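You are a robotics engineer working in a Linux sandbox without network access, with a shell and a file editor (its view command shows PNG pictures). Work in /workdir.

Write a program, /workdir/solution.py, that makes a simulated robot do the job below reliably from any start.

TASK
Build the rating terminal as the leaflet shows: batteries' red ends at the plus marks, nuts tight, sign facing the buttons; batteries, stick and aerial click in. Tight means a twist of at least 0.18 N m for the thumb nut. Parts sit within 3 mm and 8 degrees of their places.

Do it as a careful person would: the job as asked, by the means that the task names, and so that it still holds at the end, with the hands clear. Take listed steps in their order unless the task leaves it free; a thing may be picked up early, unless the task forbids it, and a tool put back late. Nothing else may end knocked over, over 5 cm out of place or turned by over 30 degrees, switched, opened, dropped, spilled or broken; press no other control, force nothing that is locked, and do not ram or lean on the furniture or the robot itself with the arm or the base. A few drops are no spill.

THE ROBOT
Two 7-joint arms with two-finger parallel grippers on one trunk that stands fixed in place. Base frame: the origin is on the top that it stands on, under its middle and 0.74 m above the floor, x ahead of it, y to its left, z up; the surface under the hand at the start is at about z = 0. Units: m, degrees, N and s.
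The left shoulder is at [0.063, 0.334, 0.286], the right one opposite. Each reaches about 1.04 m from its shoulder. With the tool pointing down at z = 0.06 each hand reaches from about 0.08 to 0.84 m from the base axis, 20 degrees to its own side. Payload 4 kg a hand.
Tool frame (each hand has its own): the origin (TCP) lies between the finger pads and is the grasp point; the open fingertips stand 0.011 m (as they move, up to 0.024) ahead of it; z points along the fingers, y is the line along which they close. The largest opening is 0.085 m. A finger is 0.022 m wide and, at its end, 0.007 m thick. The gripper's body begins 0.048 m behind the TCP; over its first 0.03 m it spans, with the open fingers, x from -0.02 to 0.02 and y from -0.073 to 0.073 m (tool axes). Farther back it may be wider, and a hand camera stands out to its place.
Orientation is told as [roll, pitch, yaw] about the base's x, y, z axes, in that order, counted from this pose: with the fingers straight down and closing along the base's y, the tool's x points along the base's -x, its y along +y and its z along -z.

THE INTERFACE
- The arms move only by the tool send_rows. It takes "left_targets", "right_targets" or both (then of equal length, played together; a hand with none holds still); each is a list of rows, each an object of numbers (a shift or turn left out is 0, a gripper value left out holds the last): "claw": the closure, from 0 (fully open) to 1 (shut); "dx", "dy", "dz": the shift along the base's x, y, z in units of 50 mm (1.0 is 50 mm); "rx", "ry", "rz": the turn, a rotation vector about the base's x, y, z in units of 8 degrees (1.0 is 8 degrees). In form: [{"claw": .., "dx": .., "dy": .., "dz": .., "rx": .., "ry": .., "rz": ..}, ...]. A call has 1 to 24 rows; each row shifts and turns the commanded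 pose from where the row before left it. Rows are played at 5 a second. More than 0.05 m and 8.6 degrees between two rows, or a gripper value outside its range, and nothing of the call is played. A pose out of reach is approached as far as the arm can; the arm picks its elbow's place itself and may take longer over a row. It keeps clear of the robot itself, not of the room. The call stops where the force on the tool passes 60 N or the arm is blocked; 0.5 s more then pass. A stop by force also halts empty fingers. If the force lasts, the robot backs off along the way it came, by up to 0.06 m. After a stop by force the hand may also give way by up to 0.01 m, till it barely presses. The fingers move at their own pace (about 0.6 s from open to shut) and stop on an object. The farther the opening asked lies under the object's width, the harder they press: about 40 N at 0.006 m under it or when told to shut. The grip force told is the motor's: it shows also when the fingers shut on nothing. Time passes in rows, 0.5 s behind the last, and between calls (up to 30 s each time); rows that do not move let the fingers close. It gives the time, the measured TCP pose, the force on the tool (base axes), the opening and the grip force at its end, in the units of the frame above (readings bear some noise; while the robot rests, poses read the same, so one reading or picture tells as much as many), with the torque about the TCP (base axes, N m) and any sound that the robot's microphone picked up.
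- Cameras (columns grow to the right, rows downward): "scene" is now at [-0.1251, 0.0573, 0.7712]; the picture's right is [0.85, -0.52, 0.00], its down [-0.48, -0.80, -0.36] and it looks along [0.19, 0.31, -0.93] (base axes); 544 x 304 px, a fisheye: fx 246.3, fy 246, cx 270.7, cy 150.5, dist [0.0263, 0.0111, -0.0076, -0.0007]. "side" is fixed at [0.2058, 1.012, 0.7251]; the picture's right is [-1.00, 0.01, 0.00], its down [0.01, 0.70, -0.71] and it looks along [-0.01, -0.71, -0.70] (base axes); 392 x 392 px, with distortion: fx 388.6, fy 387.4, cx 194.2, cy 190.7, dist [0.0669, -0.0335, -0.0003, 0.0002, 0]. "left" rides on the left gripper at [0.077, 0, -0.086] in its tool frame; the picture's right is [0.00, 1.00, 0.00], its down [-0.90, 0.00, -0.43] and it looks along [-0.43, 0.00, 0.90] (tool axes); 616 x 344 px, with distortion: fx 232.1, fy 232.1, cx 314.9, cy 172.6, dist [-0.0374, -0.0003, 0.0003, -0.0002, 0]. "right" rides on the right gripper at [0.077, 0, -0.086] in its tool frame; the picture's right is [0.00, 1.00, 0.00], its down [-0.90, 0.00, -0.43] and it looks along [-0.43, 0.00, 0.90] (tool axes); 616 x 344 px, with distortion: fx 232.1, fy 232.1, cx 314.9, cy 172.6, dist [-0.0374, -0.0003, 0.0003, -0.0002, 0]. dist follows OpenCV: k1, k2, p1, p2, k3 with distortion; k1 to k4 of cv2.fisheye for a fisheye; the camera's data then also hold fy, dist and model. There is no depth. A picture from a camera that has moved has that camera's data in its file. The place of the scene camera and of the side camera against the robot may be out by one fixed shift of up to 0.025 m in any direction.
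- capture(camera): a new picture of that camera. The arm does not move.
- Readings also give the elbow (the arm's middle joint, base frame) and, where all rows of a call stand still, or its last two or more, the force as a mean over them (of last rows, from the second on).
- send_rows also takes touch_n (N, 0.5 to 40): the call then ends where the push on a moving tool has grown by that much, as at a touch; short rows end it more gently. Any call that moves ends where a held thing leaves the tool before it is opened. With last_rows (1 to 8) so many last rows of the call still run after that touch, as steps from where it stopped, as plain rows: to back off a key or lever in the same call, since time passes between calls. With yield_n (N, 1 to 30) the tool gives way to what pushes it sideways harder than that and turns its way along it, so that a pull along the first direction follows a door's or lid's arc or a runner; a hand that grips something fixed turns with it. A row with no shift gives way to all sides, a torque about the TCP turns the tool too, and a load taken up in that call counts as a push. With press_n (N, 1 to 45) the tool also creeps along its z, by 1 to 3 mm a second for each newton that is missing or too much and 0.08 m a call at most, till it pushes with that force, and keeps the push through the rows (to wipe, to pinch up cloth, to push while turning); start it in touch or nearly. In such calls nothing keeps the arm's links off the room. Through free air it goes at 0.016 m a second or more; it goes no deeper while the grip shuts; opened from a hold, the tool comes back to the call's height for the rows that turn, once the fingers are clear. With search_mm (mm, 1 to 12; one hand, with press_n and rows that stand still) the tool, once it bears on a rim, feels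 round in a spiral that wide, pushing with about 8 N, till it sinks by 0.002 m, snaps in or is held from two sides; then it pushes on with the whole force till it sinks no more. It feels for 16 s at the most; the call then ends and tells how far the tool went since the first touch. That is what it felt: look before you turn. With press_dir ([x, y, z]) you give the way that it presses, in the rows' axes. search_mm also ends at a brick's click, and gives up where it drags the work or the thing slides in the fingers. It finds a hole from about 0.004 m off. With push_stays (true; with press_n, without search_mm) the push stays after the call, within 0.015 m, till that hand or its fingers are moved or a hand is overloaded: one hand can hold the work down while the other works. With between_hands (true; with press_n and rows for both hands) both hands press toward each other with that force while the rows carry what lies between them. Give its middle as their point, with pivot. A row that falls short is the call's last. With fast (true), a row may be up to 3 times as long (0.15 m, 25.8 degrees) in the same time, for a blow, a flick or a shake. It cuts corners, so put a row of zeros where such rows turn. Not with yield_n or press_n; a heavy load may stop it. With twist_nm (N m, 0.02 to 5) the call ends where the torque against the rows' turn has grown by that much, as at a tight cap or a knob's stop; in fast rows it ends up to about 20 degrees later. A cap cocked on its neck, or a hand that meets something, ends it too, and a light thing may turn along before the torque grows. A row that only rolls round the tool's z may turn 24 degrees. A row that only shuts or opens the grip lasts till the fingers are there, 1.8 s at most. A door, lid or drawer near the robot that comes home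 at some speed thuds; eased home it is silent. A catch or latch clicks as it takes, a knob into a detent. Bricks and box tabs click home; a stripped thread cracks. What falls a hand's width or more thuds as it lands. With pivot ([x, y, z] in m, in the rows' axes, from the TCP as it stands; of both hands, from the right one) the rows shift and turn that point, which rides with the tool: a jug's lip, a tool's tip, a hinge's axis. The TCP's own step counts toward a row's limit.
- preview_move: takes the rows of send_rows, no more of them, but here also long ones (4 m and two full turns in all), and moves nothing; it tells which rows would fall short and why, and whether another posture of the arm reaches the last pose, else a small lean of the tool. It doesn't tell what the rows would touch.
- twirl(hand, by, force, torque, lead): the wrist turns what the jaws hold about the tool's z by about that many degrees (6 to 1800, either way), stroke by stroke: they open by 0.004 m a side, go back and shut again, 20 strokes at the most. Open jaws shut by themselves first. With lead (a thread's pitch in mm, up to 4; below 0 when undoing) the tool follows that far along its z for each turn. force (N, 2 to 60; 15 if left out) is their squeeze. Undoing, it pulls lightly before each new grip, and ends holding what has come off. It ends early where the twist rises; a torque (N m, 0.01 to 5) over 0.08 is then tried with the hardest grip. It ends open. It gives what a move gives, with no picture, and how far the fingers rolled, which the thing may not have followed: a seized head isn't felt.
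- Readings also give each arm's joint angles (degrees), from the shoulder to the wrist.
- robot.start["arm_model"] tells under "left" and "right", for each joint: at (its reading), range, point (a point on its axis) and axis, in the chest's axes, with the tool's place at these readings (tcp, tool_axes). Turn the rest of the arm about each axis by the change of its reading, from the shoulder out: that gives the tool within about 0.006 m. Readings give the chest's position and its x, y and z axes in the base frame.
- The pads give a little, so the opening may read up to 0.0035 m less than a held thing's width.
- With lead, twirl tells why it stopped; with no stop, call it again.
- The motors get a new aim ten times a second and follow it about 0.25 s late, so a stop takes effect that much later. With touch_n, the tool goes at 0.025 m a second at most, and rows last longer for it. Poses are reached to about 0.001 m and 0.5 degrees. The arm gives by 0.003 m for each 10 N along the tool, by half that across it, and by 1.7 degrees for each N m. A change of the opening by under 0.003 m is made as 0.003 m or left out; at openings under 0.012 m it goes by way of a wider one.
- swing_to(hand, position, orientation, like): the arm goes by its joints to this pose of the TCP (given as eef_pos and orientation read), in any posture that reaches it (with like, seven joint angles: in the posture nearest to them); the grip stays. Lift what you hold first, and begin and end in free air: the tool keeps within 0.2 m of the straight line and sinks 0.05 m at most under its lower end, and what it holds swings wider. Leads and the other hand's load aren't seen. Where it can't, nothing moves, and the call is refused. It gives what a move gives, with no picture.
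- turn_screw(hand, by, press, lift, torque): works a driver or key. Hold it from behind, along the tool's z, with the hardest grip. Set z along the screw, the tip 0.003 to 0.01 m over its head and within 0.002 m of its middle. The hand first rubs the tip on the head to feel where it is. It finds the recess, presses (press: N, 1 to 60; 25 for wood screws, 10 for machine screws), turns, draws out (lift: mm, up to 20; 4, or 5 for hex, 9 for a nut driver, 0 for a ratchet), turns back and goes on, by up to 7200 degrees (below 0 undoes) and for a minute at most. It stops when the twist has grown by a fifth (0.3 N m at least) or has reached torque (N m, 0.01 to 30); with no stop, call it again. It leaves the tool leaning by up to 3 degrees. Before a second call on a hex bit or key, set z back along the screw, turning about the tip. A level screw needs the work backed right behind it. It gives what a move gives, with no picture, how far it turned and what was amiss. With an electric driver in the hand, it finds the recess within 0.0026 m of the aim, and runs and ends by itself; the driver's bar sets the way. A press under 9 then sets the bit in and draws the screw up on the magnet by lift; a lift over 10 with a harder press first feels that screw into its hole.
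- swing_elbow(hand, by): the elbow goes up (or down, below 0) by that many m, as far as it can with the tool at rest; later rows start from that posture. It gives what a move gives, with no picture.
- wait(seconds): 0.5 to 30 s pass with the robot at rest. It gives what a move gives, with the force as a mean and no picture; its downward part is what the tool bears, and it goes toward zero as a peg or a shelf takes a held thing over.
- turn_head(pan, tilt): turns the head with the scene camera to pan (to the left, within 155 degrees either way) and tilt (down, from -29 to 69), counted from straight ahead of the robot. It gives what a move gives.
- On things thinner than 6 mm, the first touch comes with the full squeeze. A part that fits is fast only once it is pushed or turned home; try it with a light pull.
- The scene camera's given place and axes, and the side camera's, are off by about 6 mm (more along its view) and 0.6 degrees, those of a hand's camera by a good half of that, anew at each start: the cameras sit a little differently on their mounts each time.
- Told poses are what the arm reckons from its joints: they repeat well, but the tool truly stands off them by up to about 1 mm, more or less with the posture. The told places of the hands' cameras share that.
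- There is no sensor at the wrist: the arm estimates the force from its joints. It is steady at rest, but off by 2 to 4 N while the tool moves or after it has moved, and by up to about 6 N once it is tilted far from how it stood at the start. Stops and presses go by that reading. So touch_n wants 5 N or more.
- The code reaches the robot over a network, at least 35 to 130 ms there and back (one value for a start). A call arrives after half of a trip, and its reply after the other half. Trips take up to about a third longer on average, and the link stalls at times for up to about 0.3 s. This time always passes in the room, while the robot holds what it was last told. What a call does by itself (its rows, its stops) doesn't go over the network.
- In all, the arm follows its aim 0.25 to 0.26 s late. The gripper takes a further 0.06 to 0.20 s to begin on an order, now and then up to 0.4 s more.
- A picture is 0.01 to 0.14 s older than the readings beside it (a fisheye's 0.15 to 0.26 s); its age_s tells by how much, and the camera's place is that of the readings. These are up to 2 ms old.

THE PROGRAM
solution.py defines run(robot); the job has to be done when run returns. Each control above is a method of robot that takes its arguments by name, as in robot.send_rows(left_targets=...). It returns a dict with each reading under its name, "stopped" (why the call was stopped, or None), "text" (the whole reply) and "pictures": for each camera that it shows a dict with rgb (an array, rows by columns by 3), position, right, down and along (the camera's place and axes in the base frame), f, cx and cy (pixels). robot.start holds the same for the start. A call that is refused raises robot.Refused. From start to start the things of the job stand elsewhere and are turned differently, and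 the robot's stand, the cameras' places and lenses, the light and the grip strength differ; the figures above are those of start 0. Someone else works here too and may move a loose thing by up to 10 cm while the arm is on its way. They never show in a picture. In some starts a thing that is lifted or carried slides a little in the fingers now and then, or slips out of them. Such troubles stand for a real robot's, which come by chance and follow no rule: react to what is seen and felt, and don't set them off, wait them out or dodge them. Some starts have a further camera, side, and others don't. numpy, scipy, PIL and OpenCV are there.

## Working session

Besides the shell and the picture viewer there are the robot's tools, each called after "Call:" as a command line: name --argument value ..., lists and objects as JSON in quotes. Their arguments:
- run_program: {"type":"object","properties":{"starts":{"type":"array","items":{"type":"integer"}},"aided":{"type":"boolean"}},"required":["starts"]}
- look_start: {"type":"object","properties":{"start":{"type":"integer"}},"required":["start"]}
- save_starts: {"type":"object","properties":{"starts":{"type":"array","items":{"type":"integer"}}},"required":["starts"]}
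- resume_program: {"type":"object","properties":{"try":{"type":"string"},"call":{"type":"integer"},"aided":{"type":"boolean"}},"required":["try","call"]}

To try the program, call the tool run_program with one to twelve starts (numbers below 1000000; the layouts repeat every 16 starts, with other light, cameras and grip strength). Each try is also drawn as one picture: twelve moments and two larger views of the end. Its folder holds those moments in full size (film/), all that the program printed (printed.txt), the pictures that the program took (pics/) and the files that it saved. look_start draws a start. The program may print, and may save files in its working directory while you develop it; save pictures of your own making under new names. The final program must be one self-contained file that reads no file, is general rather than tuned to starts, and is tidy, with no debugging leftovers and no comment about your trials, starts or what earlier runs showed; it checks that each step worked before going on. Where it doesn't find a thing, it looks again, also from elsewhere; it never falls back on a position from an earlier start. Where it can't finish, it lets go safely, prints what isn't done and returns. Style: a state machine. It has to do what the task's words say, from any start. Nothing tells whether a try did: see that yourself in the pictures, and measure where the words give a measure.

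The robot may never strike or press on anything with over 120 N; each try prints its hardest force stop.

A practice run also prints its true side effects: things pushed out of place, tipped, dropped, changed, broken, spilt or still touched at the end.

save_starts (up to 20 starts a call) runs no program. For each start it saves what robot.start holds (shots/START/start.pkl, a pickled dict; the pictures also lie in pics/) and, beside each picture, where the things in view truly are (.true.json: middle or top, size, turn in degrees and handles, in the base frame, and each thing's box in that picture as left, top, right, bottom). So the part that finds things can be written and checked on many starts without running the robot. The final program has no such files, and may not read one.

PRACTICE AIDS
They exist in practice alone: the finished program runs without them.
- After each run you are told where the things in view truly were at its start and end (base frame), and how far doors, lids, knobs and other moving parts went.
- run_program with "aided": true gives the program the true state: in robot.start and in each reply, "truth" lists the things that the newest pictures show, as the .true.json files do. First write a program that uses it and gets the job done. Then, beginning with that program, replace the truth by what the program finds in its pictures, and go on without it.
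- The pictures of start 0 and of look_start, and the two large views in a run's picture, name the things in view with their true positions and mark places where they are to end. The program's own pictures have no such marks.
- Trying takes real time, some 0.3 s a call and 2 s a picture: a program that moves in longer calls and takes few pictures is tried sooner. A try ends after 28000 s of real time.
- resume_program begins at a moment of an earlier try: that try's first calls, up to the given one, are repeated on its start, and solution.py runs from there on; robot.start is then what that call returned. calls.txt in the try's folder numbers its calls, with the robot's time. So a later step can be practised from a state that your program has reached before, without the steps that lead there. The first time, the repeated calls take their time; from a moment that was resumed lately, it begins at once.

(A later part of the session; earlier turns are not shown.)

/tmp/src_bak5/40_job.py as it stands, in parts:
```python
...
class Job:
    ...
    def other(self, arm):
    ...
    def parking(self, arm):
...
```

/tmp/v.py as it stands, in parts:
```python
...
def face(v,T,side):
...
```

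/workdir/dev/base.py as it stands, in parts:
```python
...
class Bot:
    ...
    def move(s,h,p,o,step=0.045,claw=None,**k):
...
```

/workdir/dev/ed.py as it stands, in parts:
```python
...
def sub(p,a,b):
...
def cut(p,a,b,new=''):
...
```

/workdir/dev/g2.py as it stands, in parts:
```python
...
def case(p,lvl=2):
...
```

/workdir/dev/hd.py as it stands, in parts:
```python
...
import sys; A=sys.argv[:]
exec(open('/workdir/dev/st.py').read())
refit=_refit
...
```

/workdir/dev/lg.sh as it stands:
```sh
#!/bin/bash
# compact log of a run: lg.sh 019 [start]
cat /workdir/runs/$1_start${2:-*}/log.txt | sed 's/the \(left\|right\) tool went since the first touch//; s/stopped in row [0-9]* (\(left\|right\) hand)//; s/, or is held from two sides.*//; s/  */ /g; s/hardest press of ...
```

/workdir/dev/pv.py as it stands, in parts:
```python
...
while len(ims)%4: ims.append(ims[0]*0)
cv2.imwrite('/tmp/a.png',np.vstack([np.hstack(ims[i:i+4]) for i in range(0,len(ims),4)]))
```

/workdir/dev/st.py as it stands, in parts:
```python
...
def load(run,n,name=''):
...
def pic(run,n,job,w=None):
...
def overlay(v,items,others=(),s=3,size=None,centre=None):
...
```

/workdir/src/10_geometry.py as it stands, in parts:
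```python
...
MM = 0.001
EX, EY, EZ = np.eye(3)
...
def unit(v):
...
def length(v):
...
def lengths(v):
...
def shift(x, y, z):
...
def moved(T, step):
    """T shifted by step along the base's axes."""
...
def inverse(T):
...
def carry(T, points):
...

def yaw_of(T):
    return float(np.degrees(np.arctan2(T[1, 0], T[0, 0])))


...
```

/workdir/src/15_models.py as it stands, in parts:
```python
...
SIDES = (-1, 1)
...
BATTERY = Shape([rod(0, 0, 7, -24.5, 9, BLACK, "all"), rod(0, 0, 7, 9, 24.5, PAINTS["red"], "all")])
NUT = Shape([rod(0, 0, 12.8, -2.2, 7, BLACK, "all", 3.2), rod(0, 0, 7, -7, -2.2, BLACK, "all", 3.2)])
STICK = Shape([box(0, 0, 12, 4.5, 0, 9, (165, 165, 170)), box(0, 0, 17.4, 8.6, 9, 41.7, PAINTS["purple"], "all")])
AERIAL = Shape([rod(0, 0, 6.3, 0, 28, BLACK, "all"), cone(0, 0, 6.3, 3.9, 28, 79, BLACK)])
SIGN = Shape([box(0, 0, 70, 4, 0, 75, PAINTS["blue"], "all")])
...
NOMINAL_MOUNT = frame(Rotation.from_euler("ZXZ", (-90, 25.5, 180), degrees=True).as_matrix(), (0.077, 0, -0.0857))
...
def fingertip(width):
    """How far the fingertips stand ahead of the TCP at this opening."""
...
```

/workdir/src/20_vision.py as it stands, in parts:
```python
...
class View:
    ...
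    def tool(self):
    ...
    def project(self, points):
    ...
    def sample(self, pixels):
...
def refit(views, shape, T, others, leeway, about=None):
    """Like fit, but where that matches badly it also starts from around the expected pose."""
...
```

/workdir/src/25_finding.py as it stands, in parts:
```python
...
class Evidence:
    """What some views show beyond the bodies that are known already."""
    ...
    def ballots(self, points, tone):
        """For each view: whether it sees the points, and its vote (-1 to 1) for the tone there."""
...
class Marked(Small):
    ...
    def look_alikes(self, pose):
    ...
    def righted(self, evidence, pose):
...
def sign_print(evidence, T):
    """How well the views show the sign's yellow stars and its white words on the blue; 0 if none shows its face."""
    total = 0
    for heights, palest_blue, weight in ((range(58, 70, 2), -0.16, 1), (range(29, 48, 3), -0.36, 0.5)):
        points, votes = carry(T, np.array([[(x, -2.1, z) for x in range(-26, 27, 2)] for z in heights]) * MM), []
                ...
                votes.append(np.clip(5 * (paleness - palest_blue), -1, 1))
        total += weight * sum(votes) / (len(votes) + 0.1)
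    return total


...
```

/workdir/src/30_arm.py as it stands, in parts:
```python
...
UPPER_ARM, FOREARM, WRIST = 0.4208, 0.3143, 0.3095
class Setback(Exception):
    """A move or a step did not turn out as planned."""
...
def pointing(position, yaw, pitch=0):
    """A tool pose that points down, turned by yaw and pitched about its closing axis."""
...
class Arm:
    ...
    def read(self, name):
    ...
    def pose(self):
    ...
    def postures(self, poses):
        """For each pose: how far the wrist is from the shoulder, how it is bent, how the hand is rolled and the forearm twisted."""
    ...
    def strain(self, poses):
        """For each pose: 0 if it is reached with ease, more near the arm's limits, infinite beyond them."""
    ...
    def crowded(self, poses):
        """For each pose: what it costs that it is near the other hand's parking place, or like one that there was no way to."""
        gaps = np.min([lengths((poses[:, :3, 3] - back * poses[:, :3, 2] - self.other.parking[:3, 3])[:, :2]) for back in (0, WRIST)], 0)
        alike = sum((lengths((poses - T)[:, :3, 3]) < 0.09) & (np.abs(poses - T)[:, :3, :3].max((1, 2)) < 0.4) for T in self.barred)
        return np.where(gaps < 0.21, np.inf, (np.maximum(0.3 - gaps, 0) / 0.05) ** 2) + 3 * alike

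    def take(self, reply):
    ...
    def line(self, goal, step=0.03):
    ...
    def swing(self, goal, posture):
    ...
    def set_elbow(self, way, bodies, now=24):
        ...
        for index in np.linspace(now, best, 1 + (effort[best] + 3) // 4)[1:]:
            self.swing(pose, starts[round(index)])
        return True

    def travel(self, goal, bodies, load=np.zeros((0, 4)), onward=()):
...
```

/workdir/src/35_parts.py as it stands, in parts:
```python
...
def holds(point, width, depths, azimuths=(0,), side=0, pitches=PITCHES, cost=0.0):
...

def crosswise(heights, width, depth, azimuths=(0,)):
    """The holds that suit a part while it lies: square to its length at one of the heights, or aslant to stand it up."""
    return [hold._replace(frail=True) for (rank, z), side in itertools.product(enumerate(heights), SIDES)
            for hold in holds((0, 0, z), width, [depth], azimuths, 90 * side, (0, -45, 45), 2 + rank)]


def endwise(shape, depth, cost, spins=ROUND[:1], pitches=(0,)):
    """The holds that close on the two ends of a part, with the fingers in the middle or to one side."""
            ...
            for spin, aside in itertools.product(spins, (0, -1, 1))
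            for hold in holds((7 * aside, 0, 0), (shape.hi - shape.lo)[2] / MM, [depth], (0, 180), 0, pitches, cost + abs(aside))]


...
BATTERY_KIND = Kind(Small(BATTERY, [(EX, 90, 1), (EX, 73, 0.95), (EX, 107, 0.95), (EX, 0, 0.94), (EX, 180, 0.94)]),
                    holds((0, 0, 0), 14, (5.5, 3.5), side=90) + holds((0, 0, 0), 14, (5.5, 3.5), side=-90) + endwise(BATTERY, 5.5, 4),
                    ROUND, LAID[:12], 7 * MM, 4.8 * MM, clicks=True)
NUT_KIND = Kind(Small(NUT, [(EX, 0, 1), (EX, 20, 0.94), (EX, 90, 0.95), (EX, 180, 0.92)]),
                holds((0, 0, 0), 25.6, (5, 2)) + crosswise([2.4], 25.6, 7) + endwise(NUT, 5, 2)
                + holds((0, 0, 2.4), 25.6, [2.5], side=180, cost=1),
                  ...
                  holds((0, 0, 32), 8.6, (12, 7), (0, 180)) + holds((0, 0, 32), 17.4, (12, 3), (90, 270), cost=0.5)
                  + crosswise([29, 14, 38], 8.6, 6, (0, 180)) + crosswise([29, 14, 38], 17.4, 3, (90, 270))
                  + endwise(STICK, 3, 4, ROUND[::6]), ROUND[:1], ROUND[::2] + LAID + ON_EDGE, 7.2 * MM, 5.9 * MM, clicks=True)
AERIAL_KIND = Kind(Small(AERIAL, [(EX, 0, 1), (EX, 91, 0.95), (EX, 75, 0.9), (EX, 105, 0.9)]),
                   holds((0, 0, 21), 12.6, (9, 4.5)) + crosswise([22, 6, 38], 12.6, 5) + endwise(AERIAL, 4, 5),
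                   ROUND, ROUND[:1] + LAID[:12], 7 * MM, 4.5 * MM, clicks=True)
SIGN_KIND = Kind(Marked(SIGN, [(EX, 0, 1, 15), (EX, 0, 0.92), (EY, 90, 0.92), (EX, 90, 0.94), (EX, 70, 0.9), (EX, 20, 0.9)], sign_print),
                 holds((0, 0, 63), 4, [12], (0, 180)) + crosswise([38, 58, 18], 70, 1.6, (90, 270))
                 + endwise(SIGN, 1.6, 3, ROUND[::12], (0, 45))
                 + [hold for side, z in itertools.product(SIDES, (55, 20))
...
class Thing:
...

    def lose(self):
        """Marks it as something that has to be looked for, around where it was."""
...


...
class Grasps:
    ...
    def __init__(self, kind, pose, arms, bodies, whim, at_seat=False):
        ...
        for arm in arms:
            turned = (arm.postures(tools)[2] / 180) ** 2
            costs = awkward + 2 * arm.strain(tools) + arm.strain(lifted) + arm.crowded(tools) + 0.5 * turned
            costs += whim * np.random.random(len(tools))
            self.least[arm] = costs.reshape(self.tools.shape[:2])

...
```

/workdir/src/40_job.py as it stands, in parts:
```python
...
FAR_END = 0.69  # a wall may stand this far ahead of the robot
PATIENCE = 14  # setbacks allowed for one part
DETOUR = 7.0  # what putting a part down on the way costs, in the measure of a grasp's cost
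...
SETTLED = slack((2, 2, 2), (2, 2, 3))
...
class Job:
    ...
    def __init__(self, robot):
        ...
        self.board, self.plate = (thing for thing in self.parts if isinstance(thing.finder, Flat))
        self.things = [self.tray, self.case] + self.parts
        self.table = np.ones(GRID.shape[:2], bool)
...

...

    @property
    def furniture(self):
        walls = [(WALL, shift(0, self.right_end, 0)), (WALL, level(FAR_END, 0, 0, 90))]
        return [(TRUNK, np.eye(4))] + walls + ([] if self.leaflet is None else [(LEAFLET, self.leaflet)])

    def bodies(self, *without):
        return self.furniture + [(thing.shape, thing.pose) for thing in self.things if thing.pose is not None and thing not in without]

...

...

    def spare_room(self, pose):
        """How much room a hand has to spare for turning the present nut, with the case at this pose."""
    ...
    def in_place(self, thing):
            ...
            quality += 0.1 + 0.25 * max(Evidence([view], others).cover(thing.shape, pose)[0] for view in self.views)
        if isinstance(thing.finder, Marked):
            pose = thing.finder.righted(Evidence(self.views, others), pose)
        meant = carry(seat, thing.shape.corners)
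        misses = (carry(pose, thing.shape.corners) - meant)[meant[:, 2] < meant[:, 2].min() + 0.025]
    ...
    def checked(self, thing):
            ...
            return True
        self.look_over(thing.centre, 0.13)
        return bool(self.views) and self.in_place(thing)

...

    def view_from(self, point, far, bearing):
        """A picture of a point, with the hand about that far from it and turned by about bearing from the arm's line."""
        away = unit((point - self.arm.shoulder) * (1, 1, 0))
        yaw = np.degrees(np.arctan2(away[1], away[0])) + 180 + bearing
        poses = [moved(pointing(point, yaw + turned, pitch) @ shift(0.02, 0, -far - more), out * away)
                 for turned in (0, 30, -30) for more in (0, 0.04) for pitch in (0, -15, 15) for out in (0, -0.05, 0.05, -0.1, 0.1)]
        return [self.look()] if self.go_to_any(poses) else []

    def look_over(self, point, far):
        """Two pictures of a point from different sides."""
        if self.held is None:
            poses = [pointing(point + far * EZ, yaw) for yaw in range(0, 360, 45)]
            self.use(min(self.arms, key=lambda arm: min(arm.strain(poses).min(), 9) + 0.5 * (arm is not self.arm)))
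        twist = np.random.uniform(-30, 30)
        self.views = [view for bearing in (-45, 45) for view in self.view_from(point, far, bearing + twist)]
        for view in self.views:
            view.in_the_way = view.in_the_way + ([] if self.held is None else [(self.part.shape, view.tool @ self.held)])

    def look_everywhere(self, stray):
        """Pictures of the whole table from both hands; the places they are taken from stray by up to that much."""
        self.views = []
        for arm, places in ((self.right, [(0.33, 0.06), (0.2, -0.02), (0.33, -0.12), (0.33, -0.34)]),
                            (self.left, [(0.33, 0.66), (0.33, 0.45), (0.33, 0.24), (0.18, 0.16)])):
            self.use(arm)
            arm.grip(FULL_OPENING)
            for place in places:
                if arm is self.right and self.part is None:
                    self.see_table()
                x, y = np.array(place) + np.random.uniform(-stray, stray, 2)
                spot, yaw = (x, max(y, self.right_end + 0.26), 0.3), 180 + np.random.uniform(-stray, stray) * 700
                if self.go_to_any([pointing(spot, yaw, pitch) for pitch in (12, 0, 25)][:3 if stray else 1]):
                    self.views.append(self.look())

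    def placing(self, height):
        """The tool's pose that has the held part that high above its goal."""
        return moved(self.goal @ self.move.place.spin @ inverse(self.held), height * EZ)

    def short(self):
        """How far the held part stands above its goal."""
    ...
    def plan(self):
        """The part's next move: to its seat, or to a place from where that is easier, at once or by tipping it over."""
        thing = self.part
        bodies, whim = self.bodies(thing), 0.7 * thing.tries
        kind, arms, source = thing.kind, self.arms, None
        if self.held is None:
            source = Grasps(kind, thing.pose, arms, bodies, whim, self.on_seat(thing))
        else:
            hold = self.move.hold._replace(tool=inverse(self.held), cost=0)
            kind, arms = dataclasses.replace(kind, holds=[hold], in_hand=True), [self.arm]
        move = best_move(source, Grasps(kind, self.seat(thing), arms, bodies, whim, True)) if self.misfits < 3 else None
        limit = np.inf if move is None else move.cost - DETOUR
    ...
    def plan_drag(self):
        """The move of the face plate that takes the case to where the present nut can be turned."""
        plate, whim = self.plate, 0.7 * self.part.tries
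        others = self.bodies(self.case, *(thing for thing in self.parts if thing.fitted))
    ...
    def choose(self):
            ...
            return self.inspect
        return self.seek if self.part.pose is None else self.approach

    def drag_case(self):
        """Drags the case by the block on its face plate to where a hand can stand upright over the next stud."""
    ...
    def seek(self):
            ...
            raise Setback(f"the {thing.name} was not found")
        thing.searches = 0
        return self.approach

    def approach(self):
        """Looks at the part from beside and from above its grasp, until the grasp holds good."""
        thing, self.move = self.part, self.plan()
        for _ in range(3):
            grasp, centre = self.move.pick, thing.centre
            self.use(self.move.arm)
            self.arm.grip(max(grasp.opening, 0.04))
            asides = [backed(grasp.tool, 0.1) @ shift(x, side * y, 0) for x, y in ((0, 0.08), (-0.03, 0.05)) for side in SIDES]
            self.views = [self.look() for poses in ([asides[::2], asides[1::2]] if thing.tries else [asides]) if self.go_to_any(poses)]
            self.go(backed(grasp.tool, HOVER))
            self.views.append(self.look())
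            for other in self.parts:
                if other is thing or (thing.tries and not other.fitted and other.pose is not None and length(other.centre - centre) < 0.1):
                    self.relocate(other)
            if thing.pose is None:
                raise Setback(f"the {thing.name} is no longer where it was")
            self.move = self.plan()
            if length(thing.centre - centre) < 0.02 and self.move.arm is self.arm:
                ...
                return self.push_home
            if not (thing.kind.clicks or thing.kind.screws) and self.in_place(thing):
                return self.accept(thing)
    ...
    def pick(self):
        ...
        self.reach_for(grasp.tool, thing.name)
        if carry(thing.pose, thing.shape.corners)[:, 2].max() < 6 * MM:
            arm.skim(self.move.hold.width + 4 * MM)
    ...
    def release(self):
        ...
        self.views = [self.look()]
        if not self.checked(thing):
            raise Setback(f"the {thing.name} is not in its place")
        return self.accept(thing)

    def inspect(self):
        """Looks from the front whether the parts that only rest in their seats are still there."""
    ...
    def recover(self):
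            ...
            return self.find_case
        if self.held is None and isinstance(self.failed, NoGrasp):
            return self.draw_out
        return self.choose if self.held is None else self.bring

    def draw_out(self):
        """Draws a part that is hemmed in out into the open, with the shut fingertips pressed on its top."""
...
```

```bash
cd /workdir; cat > /tmp/t.py <<'E'
exec(open('/workdir/dev/st.py').read())
run='038_start58'
ims=[]
for n in (687,722,754,841,898,959):
    job=load(run,n,'pick'); p=job.parts[-1]
    caps=[int(l.split()[0]) for l in open('runs/038_start58/calls.txt') if 'capture' in l and int(l.split()[0])<=n]
    row_=[]
    for c in caps[-3:]:
        v=pic(run,c,job,0.085)
        row_.append(cv2.putText(overlay(v,[(p.shape,p.pose)],job.bodies(p),2,220),str(c),(5,25),0,0.8,(0,0,255),2))
    ims.append(np.hstack(row_))
    print(n,(p.centre*1000).round(1),p.pose[:3,1].round(2),job.move.hold.width, (job.move.pick.tool[:3,2]).round(2),(job.move.pick.tool[:3,1]).round(2))
cv2.imwrite('/tmp/a.png',cv2.resize(np.hstack([np.vstack(ims[:3]),np.vstack(ims[3:])]),None,fx=0.72,fy=0.72,interpolation=cv2.INTER_AREA))
E
python /tmp/t.py
```

```text
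687 [221.1 107.3  26.5] [-0.18 -0.36  0.92] 0.07 [ 0.18  0.36 -0.92] [-0.91  0.41 -0.02]
722 [248.  111.3  26.4] [-0.15 -0.33  0.93] 0.075 [-0.15 -0.37 -0.92] [-0.92  0.4  -0.01]
754 [278.   95.4  25.7] [-0.14 -0.31  0.94] 0.075 [-0.16 -0.39 -0.91] [-0.92  0.4  -0.01]
841 [289.1  78.2  14. ] [ 0.   -0.03  1.  ] 0.075 [ 0.19  0.7  -0.69] [ 0.96 -0.27 -0.01]
898 [304.2  77.3  14. ] [ 0.05 -0.02  1.  ] 0.075 [ 0.13  0.71 -0.7 ] [ 0.97 -0.23 -0.05]
959 [277.2  83.8  13.9] [ 0.01 -0.01  1.  ] 0.075 [ 0.14  0.7  -0.7 ] [ 0.98 -0.22 -0.01]
```

View /tmp/a.png

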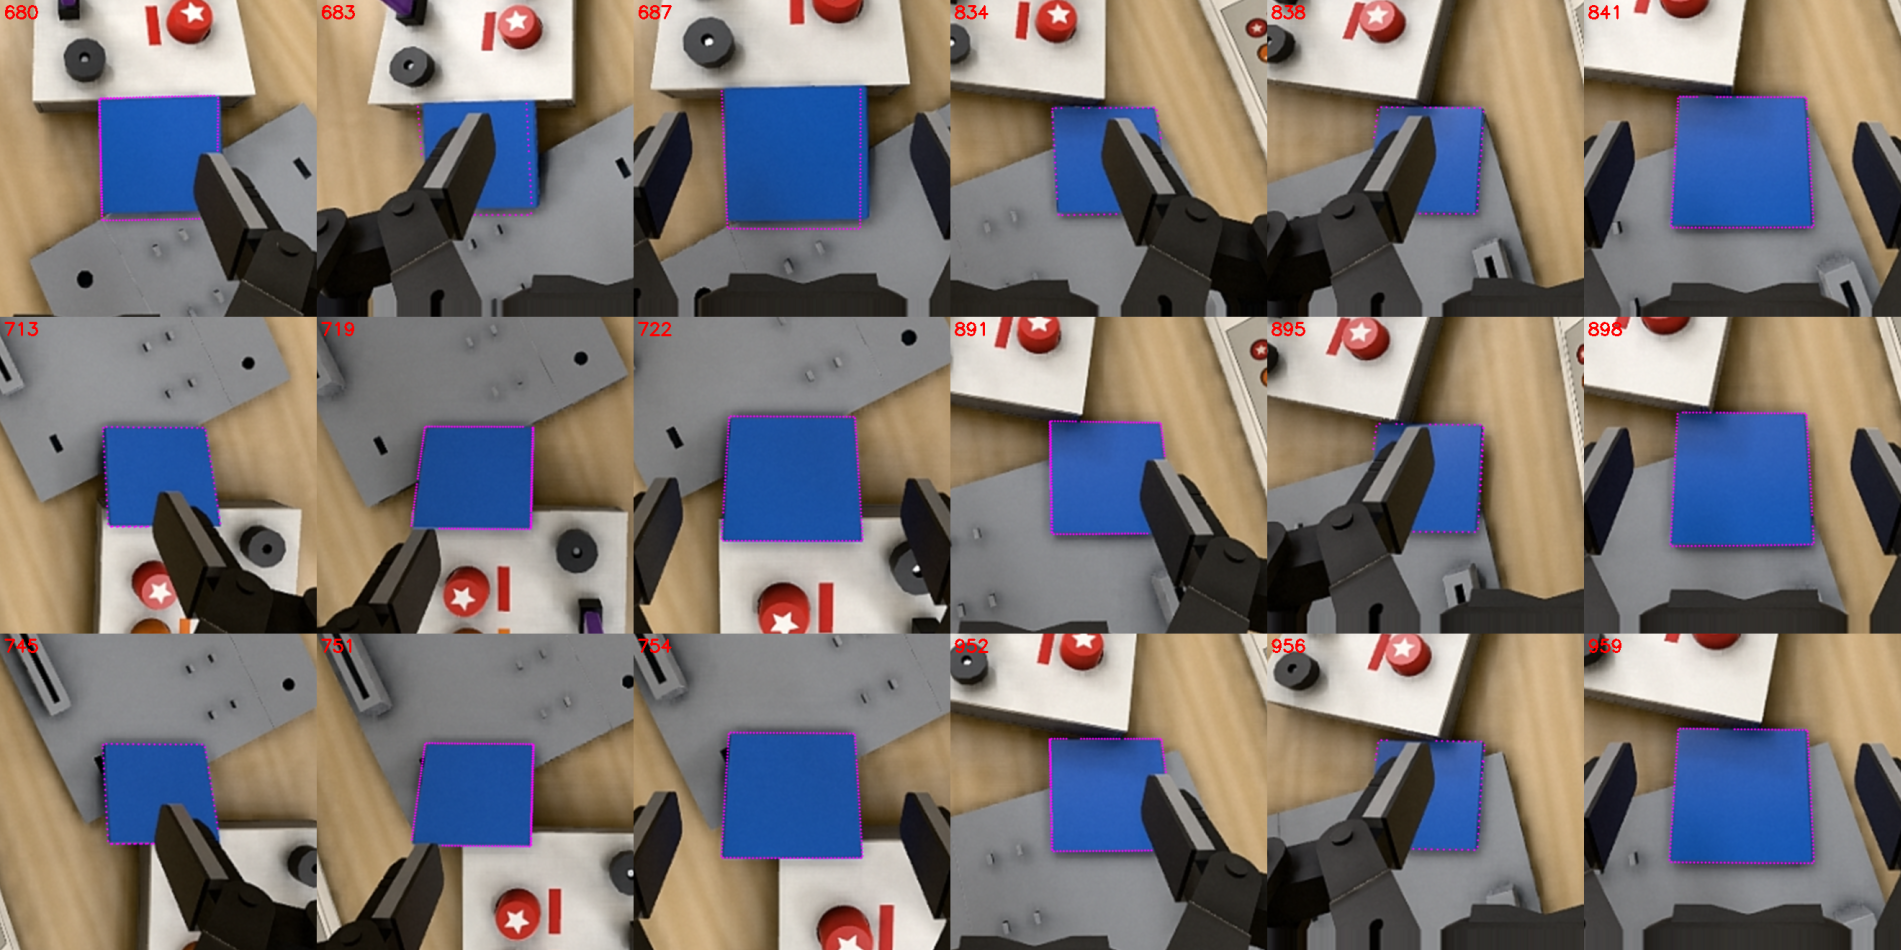

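```bash
cd /workdir; cp -r src /tmp/src_bak9; cat > /tmp/t.py <<'E'
exec(open('/workdir/dev/st.py').read())
def votes(evidence,T):
    out=[]
    for heights, palest_blue in ((range(58, 70, 2), -0.16), (range(29, 48, 3), -0.36)):
        points = carry(T, np.array([[(x, -2.1, z) for x in range(-26, 27, 2)] for z in heights]) * MM)
        for view, (seen, _) in zip(evidence.views, evidence.ballots(points, "blue")):
            a=unit(points.mean((0, 1)) - view.eye) @ T[:3, 1]
            if seen.mean() > 0.5 and seen.any(1).all() and a > 0.25:
                red, _, blue = np.moveaxis(view.sample(view.project(points)), -1, 0)
                paleness = np.percentile(np.where(seen, (red - blue) / (blue + 10), -1), 80, axis=1).max()
                out.append(f"{'S' if palest_blue>-.2 else 'W'}{a:.2f}:{5*(paleness-palest_blue):+.1f}")
    return ' '.join(out)
for d in sorted(glob.glob('runs/03[1278]_*')):
    fs=sorted(glob.glob(d+'/states/*finish*'))
    if not fs: continue
    job=load(d[5:],int(os.path.basename(fs[-1])[:4]),'finish'); p=job.parts[-1]
    if not p.fitted or p.name!='sign' or not job.views: continue
    ev=Evidence(job.views,job.bodies(p)); T,q=refit(job.views,p.shape,p.pose,job.bodies(p),SETTLED)
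    print(d[5:],'front',votes(ev,T),'| back',votes(ev,p.finder.look_alikes(T)[1]))
E
python /tmp/t.py 2>&1 | tail -40
```

```text
031_start11 front W0.68:+1.5 | back 
031_start18 front S0.27:+5.3 | back 
031_start29 front S0.63:+7.9 W0.59:+1.0 | back 
031_start38 front S0.59:+9.9 W0.55:+1.6 | back 
032_start42 front S0.62:+8.1 W0.58:+1.3 | back 
032_start44 front S0.27:+3.4 W0.66:+1.2 | back 
032_start45 front S0.70:+13.3 W0.66:+1.3 | back 
032_start9 front S0.68:+11.6 S0.34:+7.1 W0.64:+1.0 W0.31:+1.1 | back 
037_start48 front S0.59:+8.5 W0.55:+1.1 | back 
037_start49 front S0.67:+8.4 W0.62:+1.3 | back 
037_start50 front S0.44:+10.6 W0.40:+1.5 | back 
037_start51 front S0.45:+6.2 W0.42:+1.1 | back 
037_start52 front S0.67:+6.5 W0.63:+1.1 | back 
037_start53 front S0.64:+10.6 W0.59:+1.2 | back 
037_start55 front  | back 
038_start56 front S0.63:+10.3 W0.59:+1.4 | back 
038_start57 front S0.68:+9.9 S0.39:+8.4 W0.64:+1.8 W0.36:+1.7 | back 
038_start58 front  | back S0.38:-2.0 W0.34:+1.0
038_start59 front W0.63:+1.1 | back 
038_start61 front  | back S0.40:-1.8 W0.36:-0.7
038_start62 front S0.41:+4.2 W0.37:+1.3 | back 
```

```bash
cd /workdir; cat dev/ed.py; cat > /tmp/e.py <<'E'
exec(open('/workdir/dev/ed.py').read())
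# --- arms
sub('30','''        """For each pose: what it costs that it is near the other hand's parking place, or like one that there was no way to."""
        gaps = np.min([lengths((poses[:, :3, 3] - back * poses[:, :3, 2] - self.other.parking[:3, 3])[:, :2]) for back in (0, WRIST)], 0)
        alike = sum((lengths((poses - T)[:, :3, 3]) < 0.09) & (np.abs(poses - T)[:, :3, :3].max((1, 2)) < 0.4) for T in self.barred)
        return np.where(gaps < 0.21, np.inf, (np.maximum(0.3 - gaps, 0) / 0.05) ** 2) + 3 * alike
''','''        """For each pose: what it costs that it is near the other hand's parking place."""
        gaps = np.min([lengths((poses[:, :3, 3] - back * poses[:, :3, 2] - self.other.parking[:3, 3])[:, :2]) for back in (0, WRIST)], 0)
        return np.where(gaps < 0.21, np.inf, (np.maximum(0.3 - gaps, 0) / 0.05) ** 2)

    def balks(self, poses):
        """For each pose: how often there was no way to one like it."""
        return sum((lengths((poses - T)[:, :3, 3]) < 0.09) & (np.abs(poses - T)[:, :3, :3].max((1, 2)) < 0.4) for T in self.barred)
''')
sub('30','''            self.swing(pose, starts[round(index)])
        return True
''','''            self.swing(pose, starts[round(index)])
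        return np.isfinite(costs[lengths(starts - self.read("joint angles")).argmin()])
''')
# --- parts
sub('35','''            turned = (arm.postures(tools)[2] / 180) ** 2
            costs = awkward + 2 * arm.strain(tools) + arm.strain(lifted) + arm.crowded(tools) + 0.5 * turned
            costs += whim * np.random.random(len(tools))
''','''            turned, balks = (arm.postures(tools)[2] / 180) ** 2, arm.balks(tools)
            costs = awkward + 2 * arm.strain(tools) + arm.strain(lifted) + arm.crowded(tools) + 0.5 * turned
            costs += whim * np.random.random(len(tools)) + np.where(at_seat | kind.in_hand | (balks < 3), 3 * balks, np.inf)
''')
sub('35','def crosswise(heights, width, depth, azimuths=(0,)):','def crosswise(heights, width, depths, azimuths=(0,)):')
sub('35','holds((0, 0, z), width, [depth], azimuths, 90 * side','holds((0, 0, z), width, depths, azimuths, 90 * side')
sub('35','def endwise(shape, depth, cost,','def endwise(shape, depths, cost,')
sub('35','[2] / MM, [depth], (0, 180)','[2] / MM, depths, (0, 180)')
sub('35','endwise(BATTERY, 5.5, 4),','endwise(BATTERY, (5.5, 0, -3.5), 4),')
sub('35','holds((0, 0, 0), 14, (5.5, 3.5), side=-90) + endwise','holds((0, 0, 0), 14, (5.5, 3.5), side=-90)\n                    + endwise')
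sub('35','crosswise([2.4], 25.6, 7) + endwise(NUT, 5, 2)','crosswise([2.4], 25.6, [7]) + endwise(NUT, [5], 2)')
sub('35','8.6, 6, (0, 180)) + crosswise([29, 14, 38], 17.4, 3, (90, 270))','8.6, [6], (0, 180)) + crosswise([29, 14, 38], 17.4, [3], (90, 270))')
sub('35','endwise(STICK, 3, 4,','endwise(STICK, [3], 4,')
sub('35','12.6, 5) + endwise(AERIAL, 4, 5)','12.6, [5]) + endwise(AERIAL, [4], 5)')
sub('35','70, 1.6, (90, 270))','70, (8, 1.6), (90, 270))')
sub('35','endwise(SIGN, 1.6, 3,','endwise(SIGN, (8, 1.6), 3,')
# --- finding
sub('25','''    for heights, palest_blue, weight in ((range(58, 70, 2), -0.16, 1), (range(29, 48, 3), -0.36, 0.5)):''','''    for heights, palest_blue in ((range(58, 70, 2), -0.16), (range(29, 48, 3), -0.36)):''')
sub('25','total += weight * sum(votes)','total += sum(votes)')
sub('25','''"""How well the views show the sign's yellow''','''"""How well (-2 to 2) the views show the sign's yellow''')
# --- job
sub('40','''        if isinstance(thing.finder, Marked):
            pose = thing.finder.righted(Evidence(self.views, others), pose)
''','''        if thing is self.sign and sign_print(Evidence(self.views, others), pose) < 1.2:
            return False
''')
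sub('40','''        self.things = [self.tray''','''        self.sign = self.parts[-1]
        self.things = [self.tray''')
sub('40','''        self.look_over(thing.centre, 0.13)
        return bool''','''        self.look_closely(thing)
        return bool''')
cut('40','    def view_from(self, point, far, bearing):','    def look_everywhere(self','''    def view_from(self, point, far, bearing):
        """A picture of a point, with the hand about that far from it and turned by about bearing from the arm's line."""
        away = unit((point - self.arm.shoulder) * (1, 1, 0))
        yaw = azimuth(away) + 180 + bearing
        poses = [moved(pointing(point, yaw + turned, pitch) @ shift(0.02, 0, -far - more), out * away)
                 for turned in (0, 30, -30) for more in (0, 0.04) for pitch in (0, -15, 15) for out in (0, -0.05, 0.05, -0.1, 0.1)]
        return [self.look()] if self.go_to_any(poses) else []

    def view_face(self, point, normal):
        """A picture of an upright face from above and in front of it."""
        poses = [pointing(point + out * normal + up * EZ, azimuth(-normal) + turned, pitch) @ shift(*-NOMINAL_MOUNT[:3, 3])
                 for out, up in ((0.11, 0.19), (0.14, 0.25), (0.08, 0.19)) for pitch in (0, 15) for turned in (60, -60, 90, -90)]
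        return [self.look()] if self.go_to_any(poses) else []

    def use_handiest(self, point):
        """Puts to work the arm that is most at ease at a point."""
        poses = [pointing(point, yaw) for yaw in range(0, 360, 45)]
        self.use(min(self.arms, key=lambda arm: min(arm.strain(poses).min(), 9) + 0.5 * (arm is not self.arm)))

    def look_over(self, point, far):
        """Two pictures of a point from different sides."""
        if self.held is None:
            self.use_handiest(point + far * EZ)
        twist = np.random.uniform(-30, 30)
        self.views = [view for bearing in (-45, 45) for view in self.view_from(point, far, bearing + twist)]
        for view in self.views:
            view.in_the_way = view.in_the_way + ([] if self.held is None else [(self.part.shape, view.tool @ self.held)])

    def look_closely(self, thing):
        """Two close pictures of a part; of the sign, unless it lies, one of each face."""
        if thing is not self.sign or abs(thing.pose[2, 1]) > 0.7:
            return self.look_over(thing.centre, 0.13)
        self.views = []
        for normal in (side * unit(thing.pose[:3, 1] * (1, 1, 0)) for side in SIDES):
            self.use_handiest(thing.centre + 0.08 * normal + 0.1 * EZ)
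            self.views += self.view_face(thing.centre, normal)

''')
sub('10','''def yaw_of(T):
    return float(np.degrees(np.arctan2(T[1, 0], T[0, 0])))
''','''def azimuth(v):
    return float(np.degrees(np.arctan2(v[1], v[0])))


def yaw_of(T):
    return azimuth(T[:, 0])
''')
sub('40','(0.33, -0.12), (0.33, -0.34)]','(0.33, -0.12), (0.38, -0.34)]')
sub('40','''        if carry(thing.pose, thing.shape.corners)[:, 2].max() < 6 * MM:''','''        if np.ptp(carry(thing.pose, thing.shape.corners)[:, 2]) < 8 * MM:''')
sub('40','''            if not self.checked(thing):
                thing.lose()
''','''            if not self.checked(thing):
                self.failed = Setback(f"the {thing.name} is not in its place")
                thing.tries += 1
                thing.lose()
''')
sub('40','''        return self.seek if self.part.pose is None else self.approach

''','''        if self.part.pose is None:
            return self.seek
        return self.examine if self.part is self.sign and self.part.tries else self.approach

''')
sub('40','''        thing.searches = 0
        return self.approach

''','''        thing.searches = 0
        return self.examine if thing is self.sign else self.approach

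    def examine(self):
        """Looks closely at how the part lies, and whether a grasp can take it from there."""
        thing = self.part
        self.look_closely(thing)
        self.relocate(thing)
        if thing.pose is None:
            raise Setback(f"the {thing.name} is no longer where it was")
        try:
            self.plan()
        except NoGrasp as setback:
            self.failed = setback
            return self.draw_out
        return self.approach

''')
sub('40','''        if self.held is None and isinstance(self.failed, NoGrasp):
            return self.draw_out
''','''        if self.held is None and thing.pose is not None and isinstance(self.failed, (NoGrasp, NoWay)):
            return self.examine
''')
sub('40','''        thing = self.part
        self.look_over(thing.centre, 0.15)
        self.relocate(thing)
        if thing.pose is None:
            return self.seek
        with contextlib.suppress(NoGrasp):
            self.plan()
            return self.approach
        for arm, tool''','''        thing = self.part
        thing.tries += 1
        self.left.barred, self.right.barred = [], []
        for arm, tool''')
E
python /tmp/e.py; grep -n "azimuth" src/*.py | cut -c1-160
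```

```text
import glob
def sub(p,a,b):
    p=glob.glob('/workdir/src/'+p+'*')[0] if '/' not in p else p
    s=open(p).read(); assert s.count(a)>=1,(p,a); open(p,'w').write(s.replace(a,b))
def cut(p,a,b,new=''):
    f=glob.glob('/workdir/src/'+p+'*')[0]; s=open(f).read(); i=s.index(a); j=s.index(b,i); open(f,'w').write(s[:i]+new+s[j:])
src/10_geometry.py:72:def azimuth(v):
src/10_geometry.py:77:    return azimuth(T[:, 0])
src/35_parts.py:29:def holds(point, width, depths, azimuths=(0,), side=0, pitches=PITCHES, cost=0.0):
src/35_parts.py:35:    for azimuth, pitch, (rank, depth) in itertools.product(azimuths, pitches, enumerate(depths)):
src/35_parts.py:37:        corner = pointing(np.multiply(point, MM), azimuth, side) @ shift(-lean * max(3, 11 - 0.3 * abs(pitch)) * MM, 0, depth * MM)
src/35_parts.py:43:def crosswise(heights, width, depths, azimuths=(0,)):
src/35_parts.py:46:            for hold in holds((0, 0, z), width, depths, azimuths, 90 * side, (0, -45, 45), 2 + rank)]
src/35_parts.py:72:                  [hold for azimuth in range(0, 180, 30) for hold in holds((0, 0, 8), 17.8, [3.5], [azimuth], cost=abs(azimuth - 90) / 45)],
src/40_job.py:214:        yaw = azimuth(away) + 180 + bearing
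src/40_job.py:221:        poses = [pointing(point + out * normal + up * EZ, azimuth(-normal) + turned, pitch) @ shift(*-NOMINAL_MOUNT[:3, 3])
```

```bash
cd /workdir; cat > /tmp/e.py <<'E'
exec(open('/workdir/dev/ed.py').read())
sub('10','def azimuth(v):','def bearing_of(v):')
sub('10','return azimuth(T','return bearing_of(T')
sub('40','azimuth(','bearing_of(')
sub('40','''        if self.part.pose is None:
            return self.seek
        return self.examine if self.part is self.sign and self.part.tries else self.approach
''','''        return self.seek if self.part.pose is None else self.approach
''')
cut('40','        return self.examine if thing is self.sign else','    def approach(','''        return self.approach

''')
sub('40','''        thing, self.move = self.part, self.plan()
        for _ in range(3):''','''        thing = self.part
        if thing is self.sign and thing.tries:
            self.look_closely(thing)
            self.refind()
        self.move = self.plan()
        for _ in range(3):''')
sub('40','''            for other in self.parts:
                if other is thing or (thing.tries and not other.fitted and other.pose is not None and length(other.centre - centre) < 0.1):
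                    self.relocate(other)
            if thing.pose is None:
                raise Setback(f"the {thing.name} is no longer where it was")
''','''            self.refind()
            for other in self.parts if thing.tries else ():
                if not (other is thing or other.fitted or other.pose is None) and length(other.centre - centre) < 0.1:
                    self.relocate(other)
''')
sub('40','''thing.kind.screws) and self.in_place(thing):''','''thing.kind.screws) and self.checked(thing):''')
sub('40','''    def spare_room(self''','''    def refind(self):
        self.relocate(self.part)
        if self.part.pose is None:
            raise Setback(f"the {self.part.name} is no longer where it was")

    def spare_room(self''')
sub('40','''    def draw_out(self):''','''    def examine(self):
        """Looks closely at how a part lies that there was no getting at, and whether a grasp can take it after all."""
        self.look_closely(self.part)
        self.refind()
        with contextlib.suppress(NoGrasp):
            self.plan()
            return self.choose
        return self.draw_out

    def draw_out(self):''')
sub('40','''        thing.tries += 1
        self.left.barred''','''        self.left.barred''')
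sub('40','PATIENCE = 14','PATIENCE = 20')
sub('40','bodies, whim = self.bodies(thing), 0.7 * thing.tries','bodies, whim = self.bodies(thing), thing.whim')
sub('40','plate, whim = self.plate, 0.7 * self.part.tries','plate, whim = self.plate, self.part.whim')
sub('35','''    def lose(self):''','''    @property
    def whim(self):
        """How much chance may add to the cost of its grasps, so that one that has failed is not taken again and again."""
        return min(0.7 * self.tries, 7)

    def lose(self):''')
E
python /tmp/e.py; cat dev/mk.sh dev/mm.sh; cat > /tmp/t.py <<'E'
exec(open('/workdir/dev/st.py').read())
for n in (152,172,225):
    job=load('038_start63',n,'recover'); job.left.barred=[]; job.right.barred=[]
    p=job.part; print(n,(carry(inverse(job.case.pose),p.centre)*1000).round(1))
    for k in range(2):
      try:
        t0=time.time(); m=job.plan(); T=inverse(job.case.pose)@m.pick.tool
        print(m.arm.side,round(m.cost,1),'hold',m.hold.width,m.hold.cost,'open',m.pick.opening,'dir',T[:3,2].round(2),'tip',(carry(T,(0,0,fingertip(m.hold.width)))*1000).round(1),round(time.time()-t0,1))
      except NoGrasp as e: print(e)
E
python /tmp/t.py
```

```text
#!/bin/bash
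# usage: mk.sh [RESUME path] [STOP expr] [VERBOSE]
cd /workdir; cat src/[0-4]*.py dev/harness.py > solution.py
R=${1:+$(realpath $1)}
echo "RESUME='$R'; VERBOSE=${3:-0}; STOP=lambda job,state: ${2:-False}; DROP=lambda job: ${DROP:-False}; ONLY=${ONLY:-()}" >> solution.py
[ -n "$EXTRA" ] && cat $EXTRA >> solution.py
python -m py_compile solution.py && rm -rf __pycache__
#!/bin/bash
# mm.sh N... : mock runs, two at a time
export OMP_NUM_THREADS=1 OPENBLAS_NUM_THREADS=1
cd /workdir; printf "%s\n" "$@" | xargs -P2 -I{} bash -c 'rm -rf /tmp/mock{}; mkdir -p /tmp/mock{}; sed "s#/tmp/mock#/tmp/mock{}#g" dev/mock.py > /tmp/mock{}/m.py; timeout 500 python /tmp/mock{}/m.py {} "$EV" > /tmp/mock{}/out.txt 2>&1'
for i in "$@"; do echo "== $i: $(tail -n 4 /tmp/mock$i/out.txt)"; grep -E "SETB|drag |STAGE|noway" /tmp/mock$i/log.txt | cut -c1-150 | awk "!s[substr(\$0,1,24)]++" | head -4; done
152 [11.1 56.2 13.9]
right 17.8 hold 0.049 6.6 open 0.061 dir [ 0. -0. -1.] tip [12.  49.3 17.4] 4.4
right 17.5 hold 0.049 6.6 open 0.061 dir [ 0. -0. -1.] tip [12.  49.3 17.4] 4.4
172 [ 8.6 52.5 14. ]
right 9.6 hold 0.049 6.6 open 0.061 dir [ 0.03 -0.26 -0.97] tip [ 9.3 46.7 19.2] 1.5
right 9.4 hold 0.049 6.6 open 0.061 dir [ 0.03 -0.26 -0.97] tip [ 9.3 46.7 19.2] 1.5
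225 [10.9 52.1 14.1]
right 8.7 hold 0.049 6.6 open 0.061 dir [ 0.02 -0.26 -0.97] tip [10.9 46.2 19.3] 0.9
right 8.9 hold 0.049 6.6 open 0.061 dir [ 0.02 -0.26 -0.97] tip [10.9 46.2 19.3] 1.2
```

```bash
cd /workdir; dev/mk.sh runs/038_start63/states/0152_recover.pkl "job.parts[1].fitted"; tail -1 solution.py; ls runs/038_start58/states | sed -n '/066/,/069/p' | tr '\n' ' '
```

```text
RESUME='/workdir/runs/038_start63/states/0152_recover.pkl'; VERBOSE=0; STOP=lambda job,state: job.parts[1].fitted; DROP=lambda job: False; ONLY=()
0662_recover.pkl 0665_choose.pkl 0687_pick.pkl 0696_recover.pkl 
```

Call:
resume_program --try "038_start63" --call 152

```text
start 63: the program ran to its end; ended at 312 s after 53 calls; force stops 0; side effects: none; picture: runs/039_start63/film.png
truly, at the start (base frame, m): terminal case middle [0.273, 0.259, 0.022], turned -86.0 degrees; switch board middle [0.383, 0.571, 0.02], turned -95.0 degrees; face plate middle [0.23, 0.583, 0.024], turned 85.0 degrees; one-star button middle [0.094, -0.006, 0.015], turned -46.0 degrees; two-star button middle [0.232, 0.062, 0.02], turned -91.0 degrees; three-star button middle [0.113, -0.105, 0.015], turned -22.0 degrees; four-star button middle [0.053, 0.117, 0.015], turned -28.0 degrees; five-star button middle [0.231, -0.038, 0.02], turned -91.0 degrees; counter sign middle [0.396, -0.039, 0.05], turned -91.0 degrees; battery middle [0.147, 0.14, 0.007], turned -147.0 degrees; battery middle [0.393, 0.233, 0.007], turned -17.0 degrees; battery middle [0.39, 0.175, 0.007], turned -48.0 degrees; thumb nut middle [0.34, 0.006, 0.019], turned -91.0 degrees; thumb nut middle [0.339, -0.084, 0.019], turned -91.0 degrees; memory stick middle [0.387, 0.051, 0.025], turned -91.0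 degrees; aerial middle [0.386, -0.129, 0.052], turned -91.0 degrees
truly, at the end (base frame, m): terminal case middle [0.273, 0.26, 0.022], turned -86.0 degrees; switch board middle [0.383, 0.571, 0.02], turned -95.0 degrees; face plate middle [0.23, 0.583, 0.024], turned 85.0 degrees; one-star button middle [0.094, -0.006, 0.015], turned -46.0 degrees; two-star button middle [0.232, 0.062, 0.02], turned -91.0 degrees; three-star button middle [0.113, -0.105, 0.015], turned -22.0 degrees; four-star button middle [0.053, 0.117, 0.015], turned -28.0 degrees; five-star button middle [0.231, -0.038, 0.02], turned -91.0 degrees; counter sign middle [0.396, -0.039, 0.05], turned -91.0 degrees; battery middle [0.147, 0.14, 0.007], turned -147.0 degrees; battery middle [0.304, 0.329, 0.019], turned -86.0 degrees; battery middle [0.309, 0.262, 0.019], turned -86.0 degrees; thumb nut middle [0.34, 0.006, 0.019], turned -91.0 degrees; thumb nut middle [0.339, -0.084, 0.019], turned -91.0 degrees; memory stick middle [0.387, 0.051, 0.025], turned -91.0 degrees; aerial middle [0.386, -0.129, 0.052], turned -91.0 degrees
fitted 2 time 312.3
```

```bash
cd /workdir; W=170 dev/lg.sh 039 63 | grep -v "swing\|fit#\|twirl"; dev/mk.sh runs/038_start58/states/0665_choose.pkl
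```

```text
[152 t=233.4] recover 
[152 t=233.4] examine 
 cpu 7
[158 t=239.4] draw_out 
[158 t=239.4] seek battery 
[164 t=253.0] approach battery 
 cpu 14
[176 t=270.2] pick [329.85 252.23 13.46] tip92 
 move right seat cost 16.3 tilt 10,0 open 55,61 [ 0.64 62.04 -64.08 0. ]
 #182 290.4 r 1  z 40.3 F [-1.6, 0.0, 1.6] w 0.0493 43.8
 #193 299.3 r 4 touch_n: 9 z 59.3 F [-1.2, -0.9, 0.7] w 0.0493 43.8
 #196 301.4 r 2 touch_n: 9 z 54.2 F [-0.2, -0.4, 0.8] w 0.0493 43.8
[196 t=301.4] insert short 9.4
 #197 303.6 r 10 touch_n: 6 z 49.0 F [-0.2, -1.2, 0.1] w 0.0493 44.1 : TOUCH
 #198 304.9 r 3 press_n: 7 z 48.9 F [-0.8, -3.4, 7.0] w 0.0493 43.3
 #199 306.5 r 5 press_n: 25 z 43.7 F [-4.5, -10.3, 23.5] w 0.0493 44.1 heard: snap
[202 t=308.9] release short -1.1
```

Call:
resume_program --try "038_start58" --call 665

```text
start 58: the program ran to its end; ended at 1958 s after 320 calls; force stops 0; side effects: none; picture: runs/040_start58/film.png
truly, at the start (base frame, m): terminal case middle [0.227, 0.257, 0.022], turned 92.0 degrees; switch board middle [0.391, 0.559, 0.02], turned -91.0 degrees; face plate middle [0.201, 0.577, 0.024], turned -4.0 degrees; one-star button middle [0.084, -0.132, 0.015], turned -138.0 degrees; two-star button middle [0.153, 0.065, 0.02], turned -87.0 degrees; three-star button middle [0.096, -0.22, 0.015], turned -17.0 degrees; four-star button middle [0.155, 0.015, 0.02], turned -87.0 degrees; five-star button middle [0.158, -0.035, 0.02], turned -87.0 degrees; counter sign middle [0.323, -0.026, 0.05], turned -87.0 degrees; battery middle [0.274, -0.252, 0.007], turned -175.0 degrees; battery middle [0.07, -0.045, 0.007], turned 81.0 degrees; battery middle [0.271, -0.143, 0.019], turned 45.0 degrees; thumb nut middle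 [0.261, 0.05, 0.019], turned 58.0 degrees; thumb nut middle [0.259, -0.045, 0.019], turned 63.0 degrees; memory stick middle [0.308, 0.063, 0.025], turned -87.0 degrees; aerial middle [0.318, -0.117, 0.052], turned -87.0 degrees
truly, at the end (base frame, m): terminal case middle [0.285, 0.269, 0.022], turned 66.0 degrees; switch board middle [0.316, 0.255, 0.018], turned -114.0 degrees; face plate middle [0.284, 0.268, 0.04], turned 67.0 degrees; one-star button middle [0.282, 0.179, 0.032], turned -87.0 degrees; two-star button middle [0.299, 0.216, 0.032], turned -126.0 degrees; three-star button middle [0.316, 0.255, 0.032], turned -84.0 degrees; four-star button middle [0.332, 0.293, 0.032], turned -110.0 degrees; five-star button middle [0.349, 0.332, 0.032], turned 115.0 degrees; counter sign middle [0.17, 0.384, 0.002], turned -88.0 degrees; battery middle [0.225, 0.222, 0.019], turned 66.0 degrees; battery middle [0.252, 0.283, 0.019], turned 66.0 degrees; battery middle [0.279, 0.344, 0.019], turned 68.0 degrees; thumb nut middle [0.297, 0.387, 0.041], turned 34.0 degrees; thumb nut middle [0.206, 0.18, 0.041], turned 29.0 degrees; memory stick middle [0.216, 0.225, 0.06], turned 67.0 degrees; aerial middle [0.269, 0.348, 0.078], turned 55.0 degrees
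Not done: sign (the right arm has no way there).
fitted 14 time 1958.1
```

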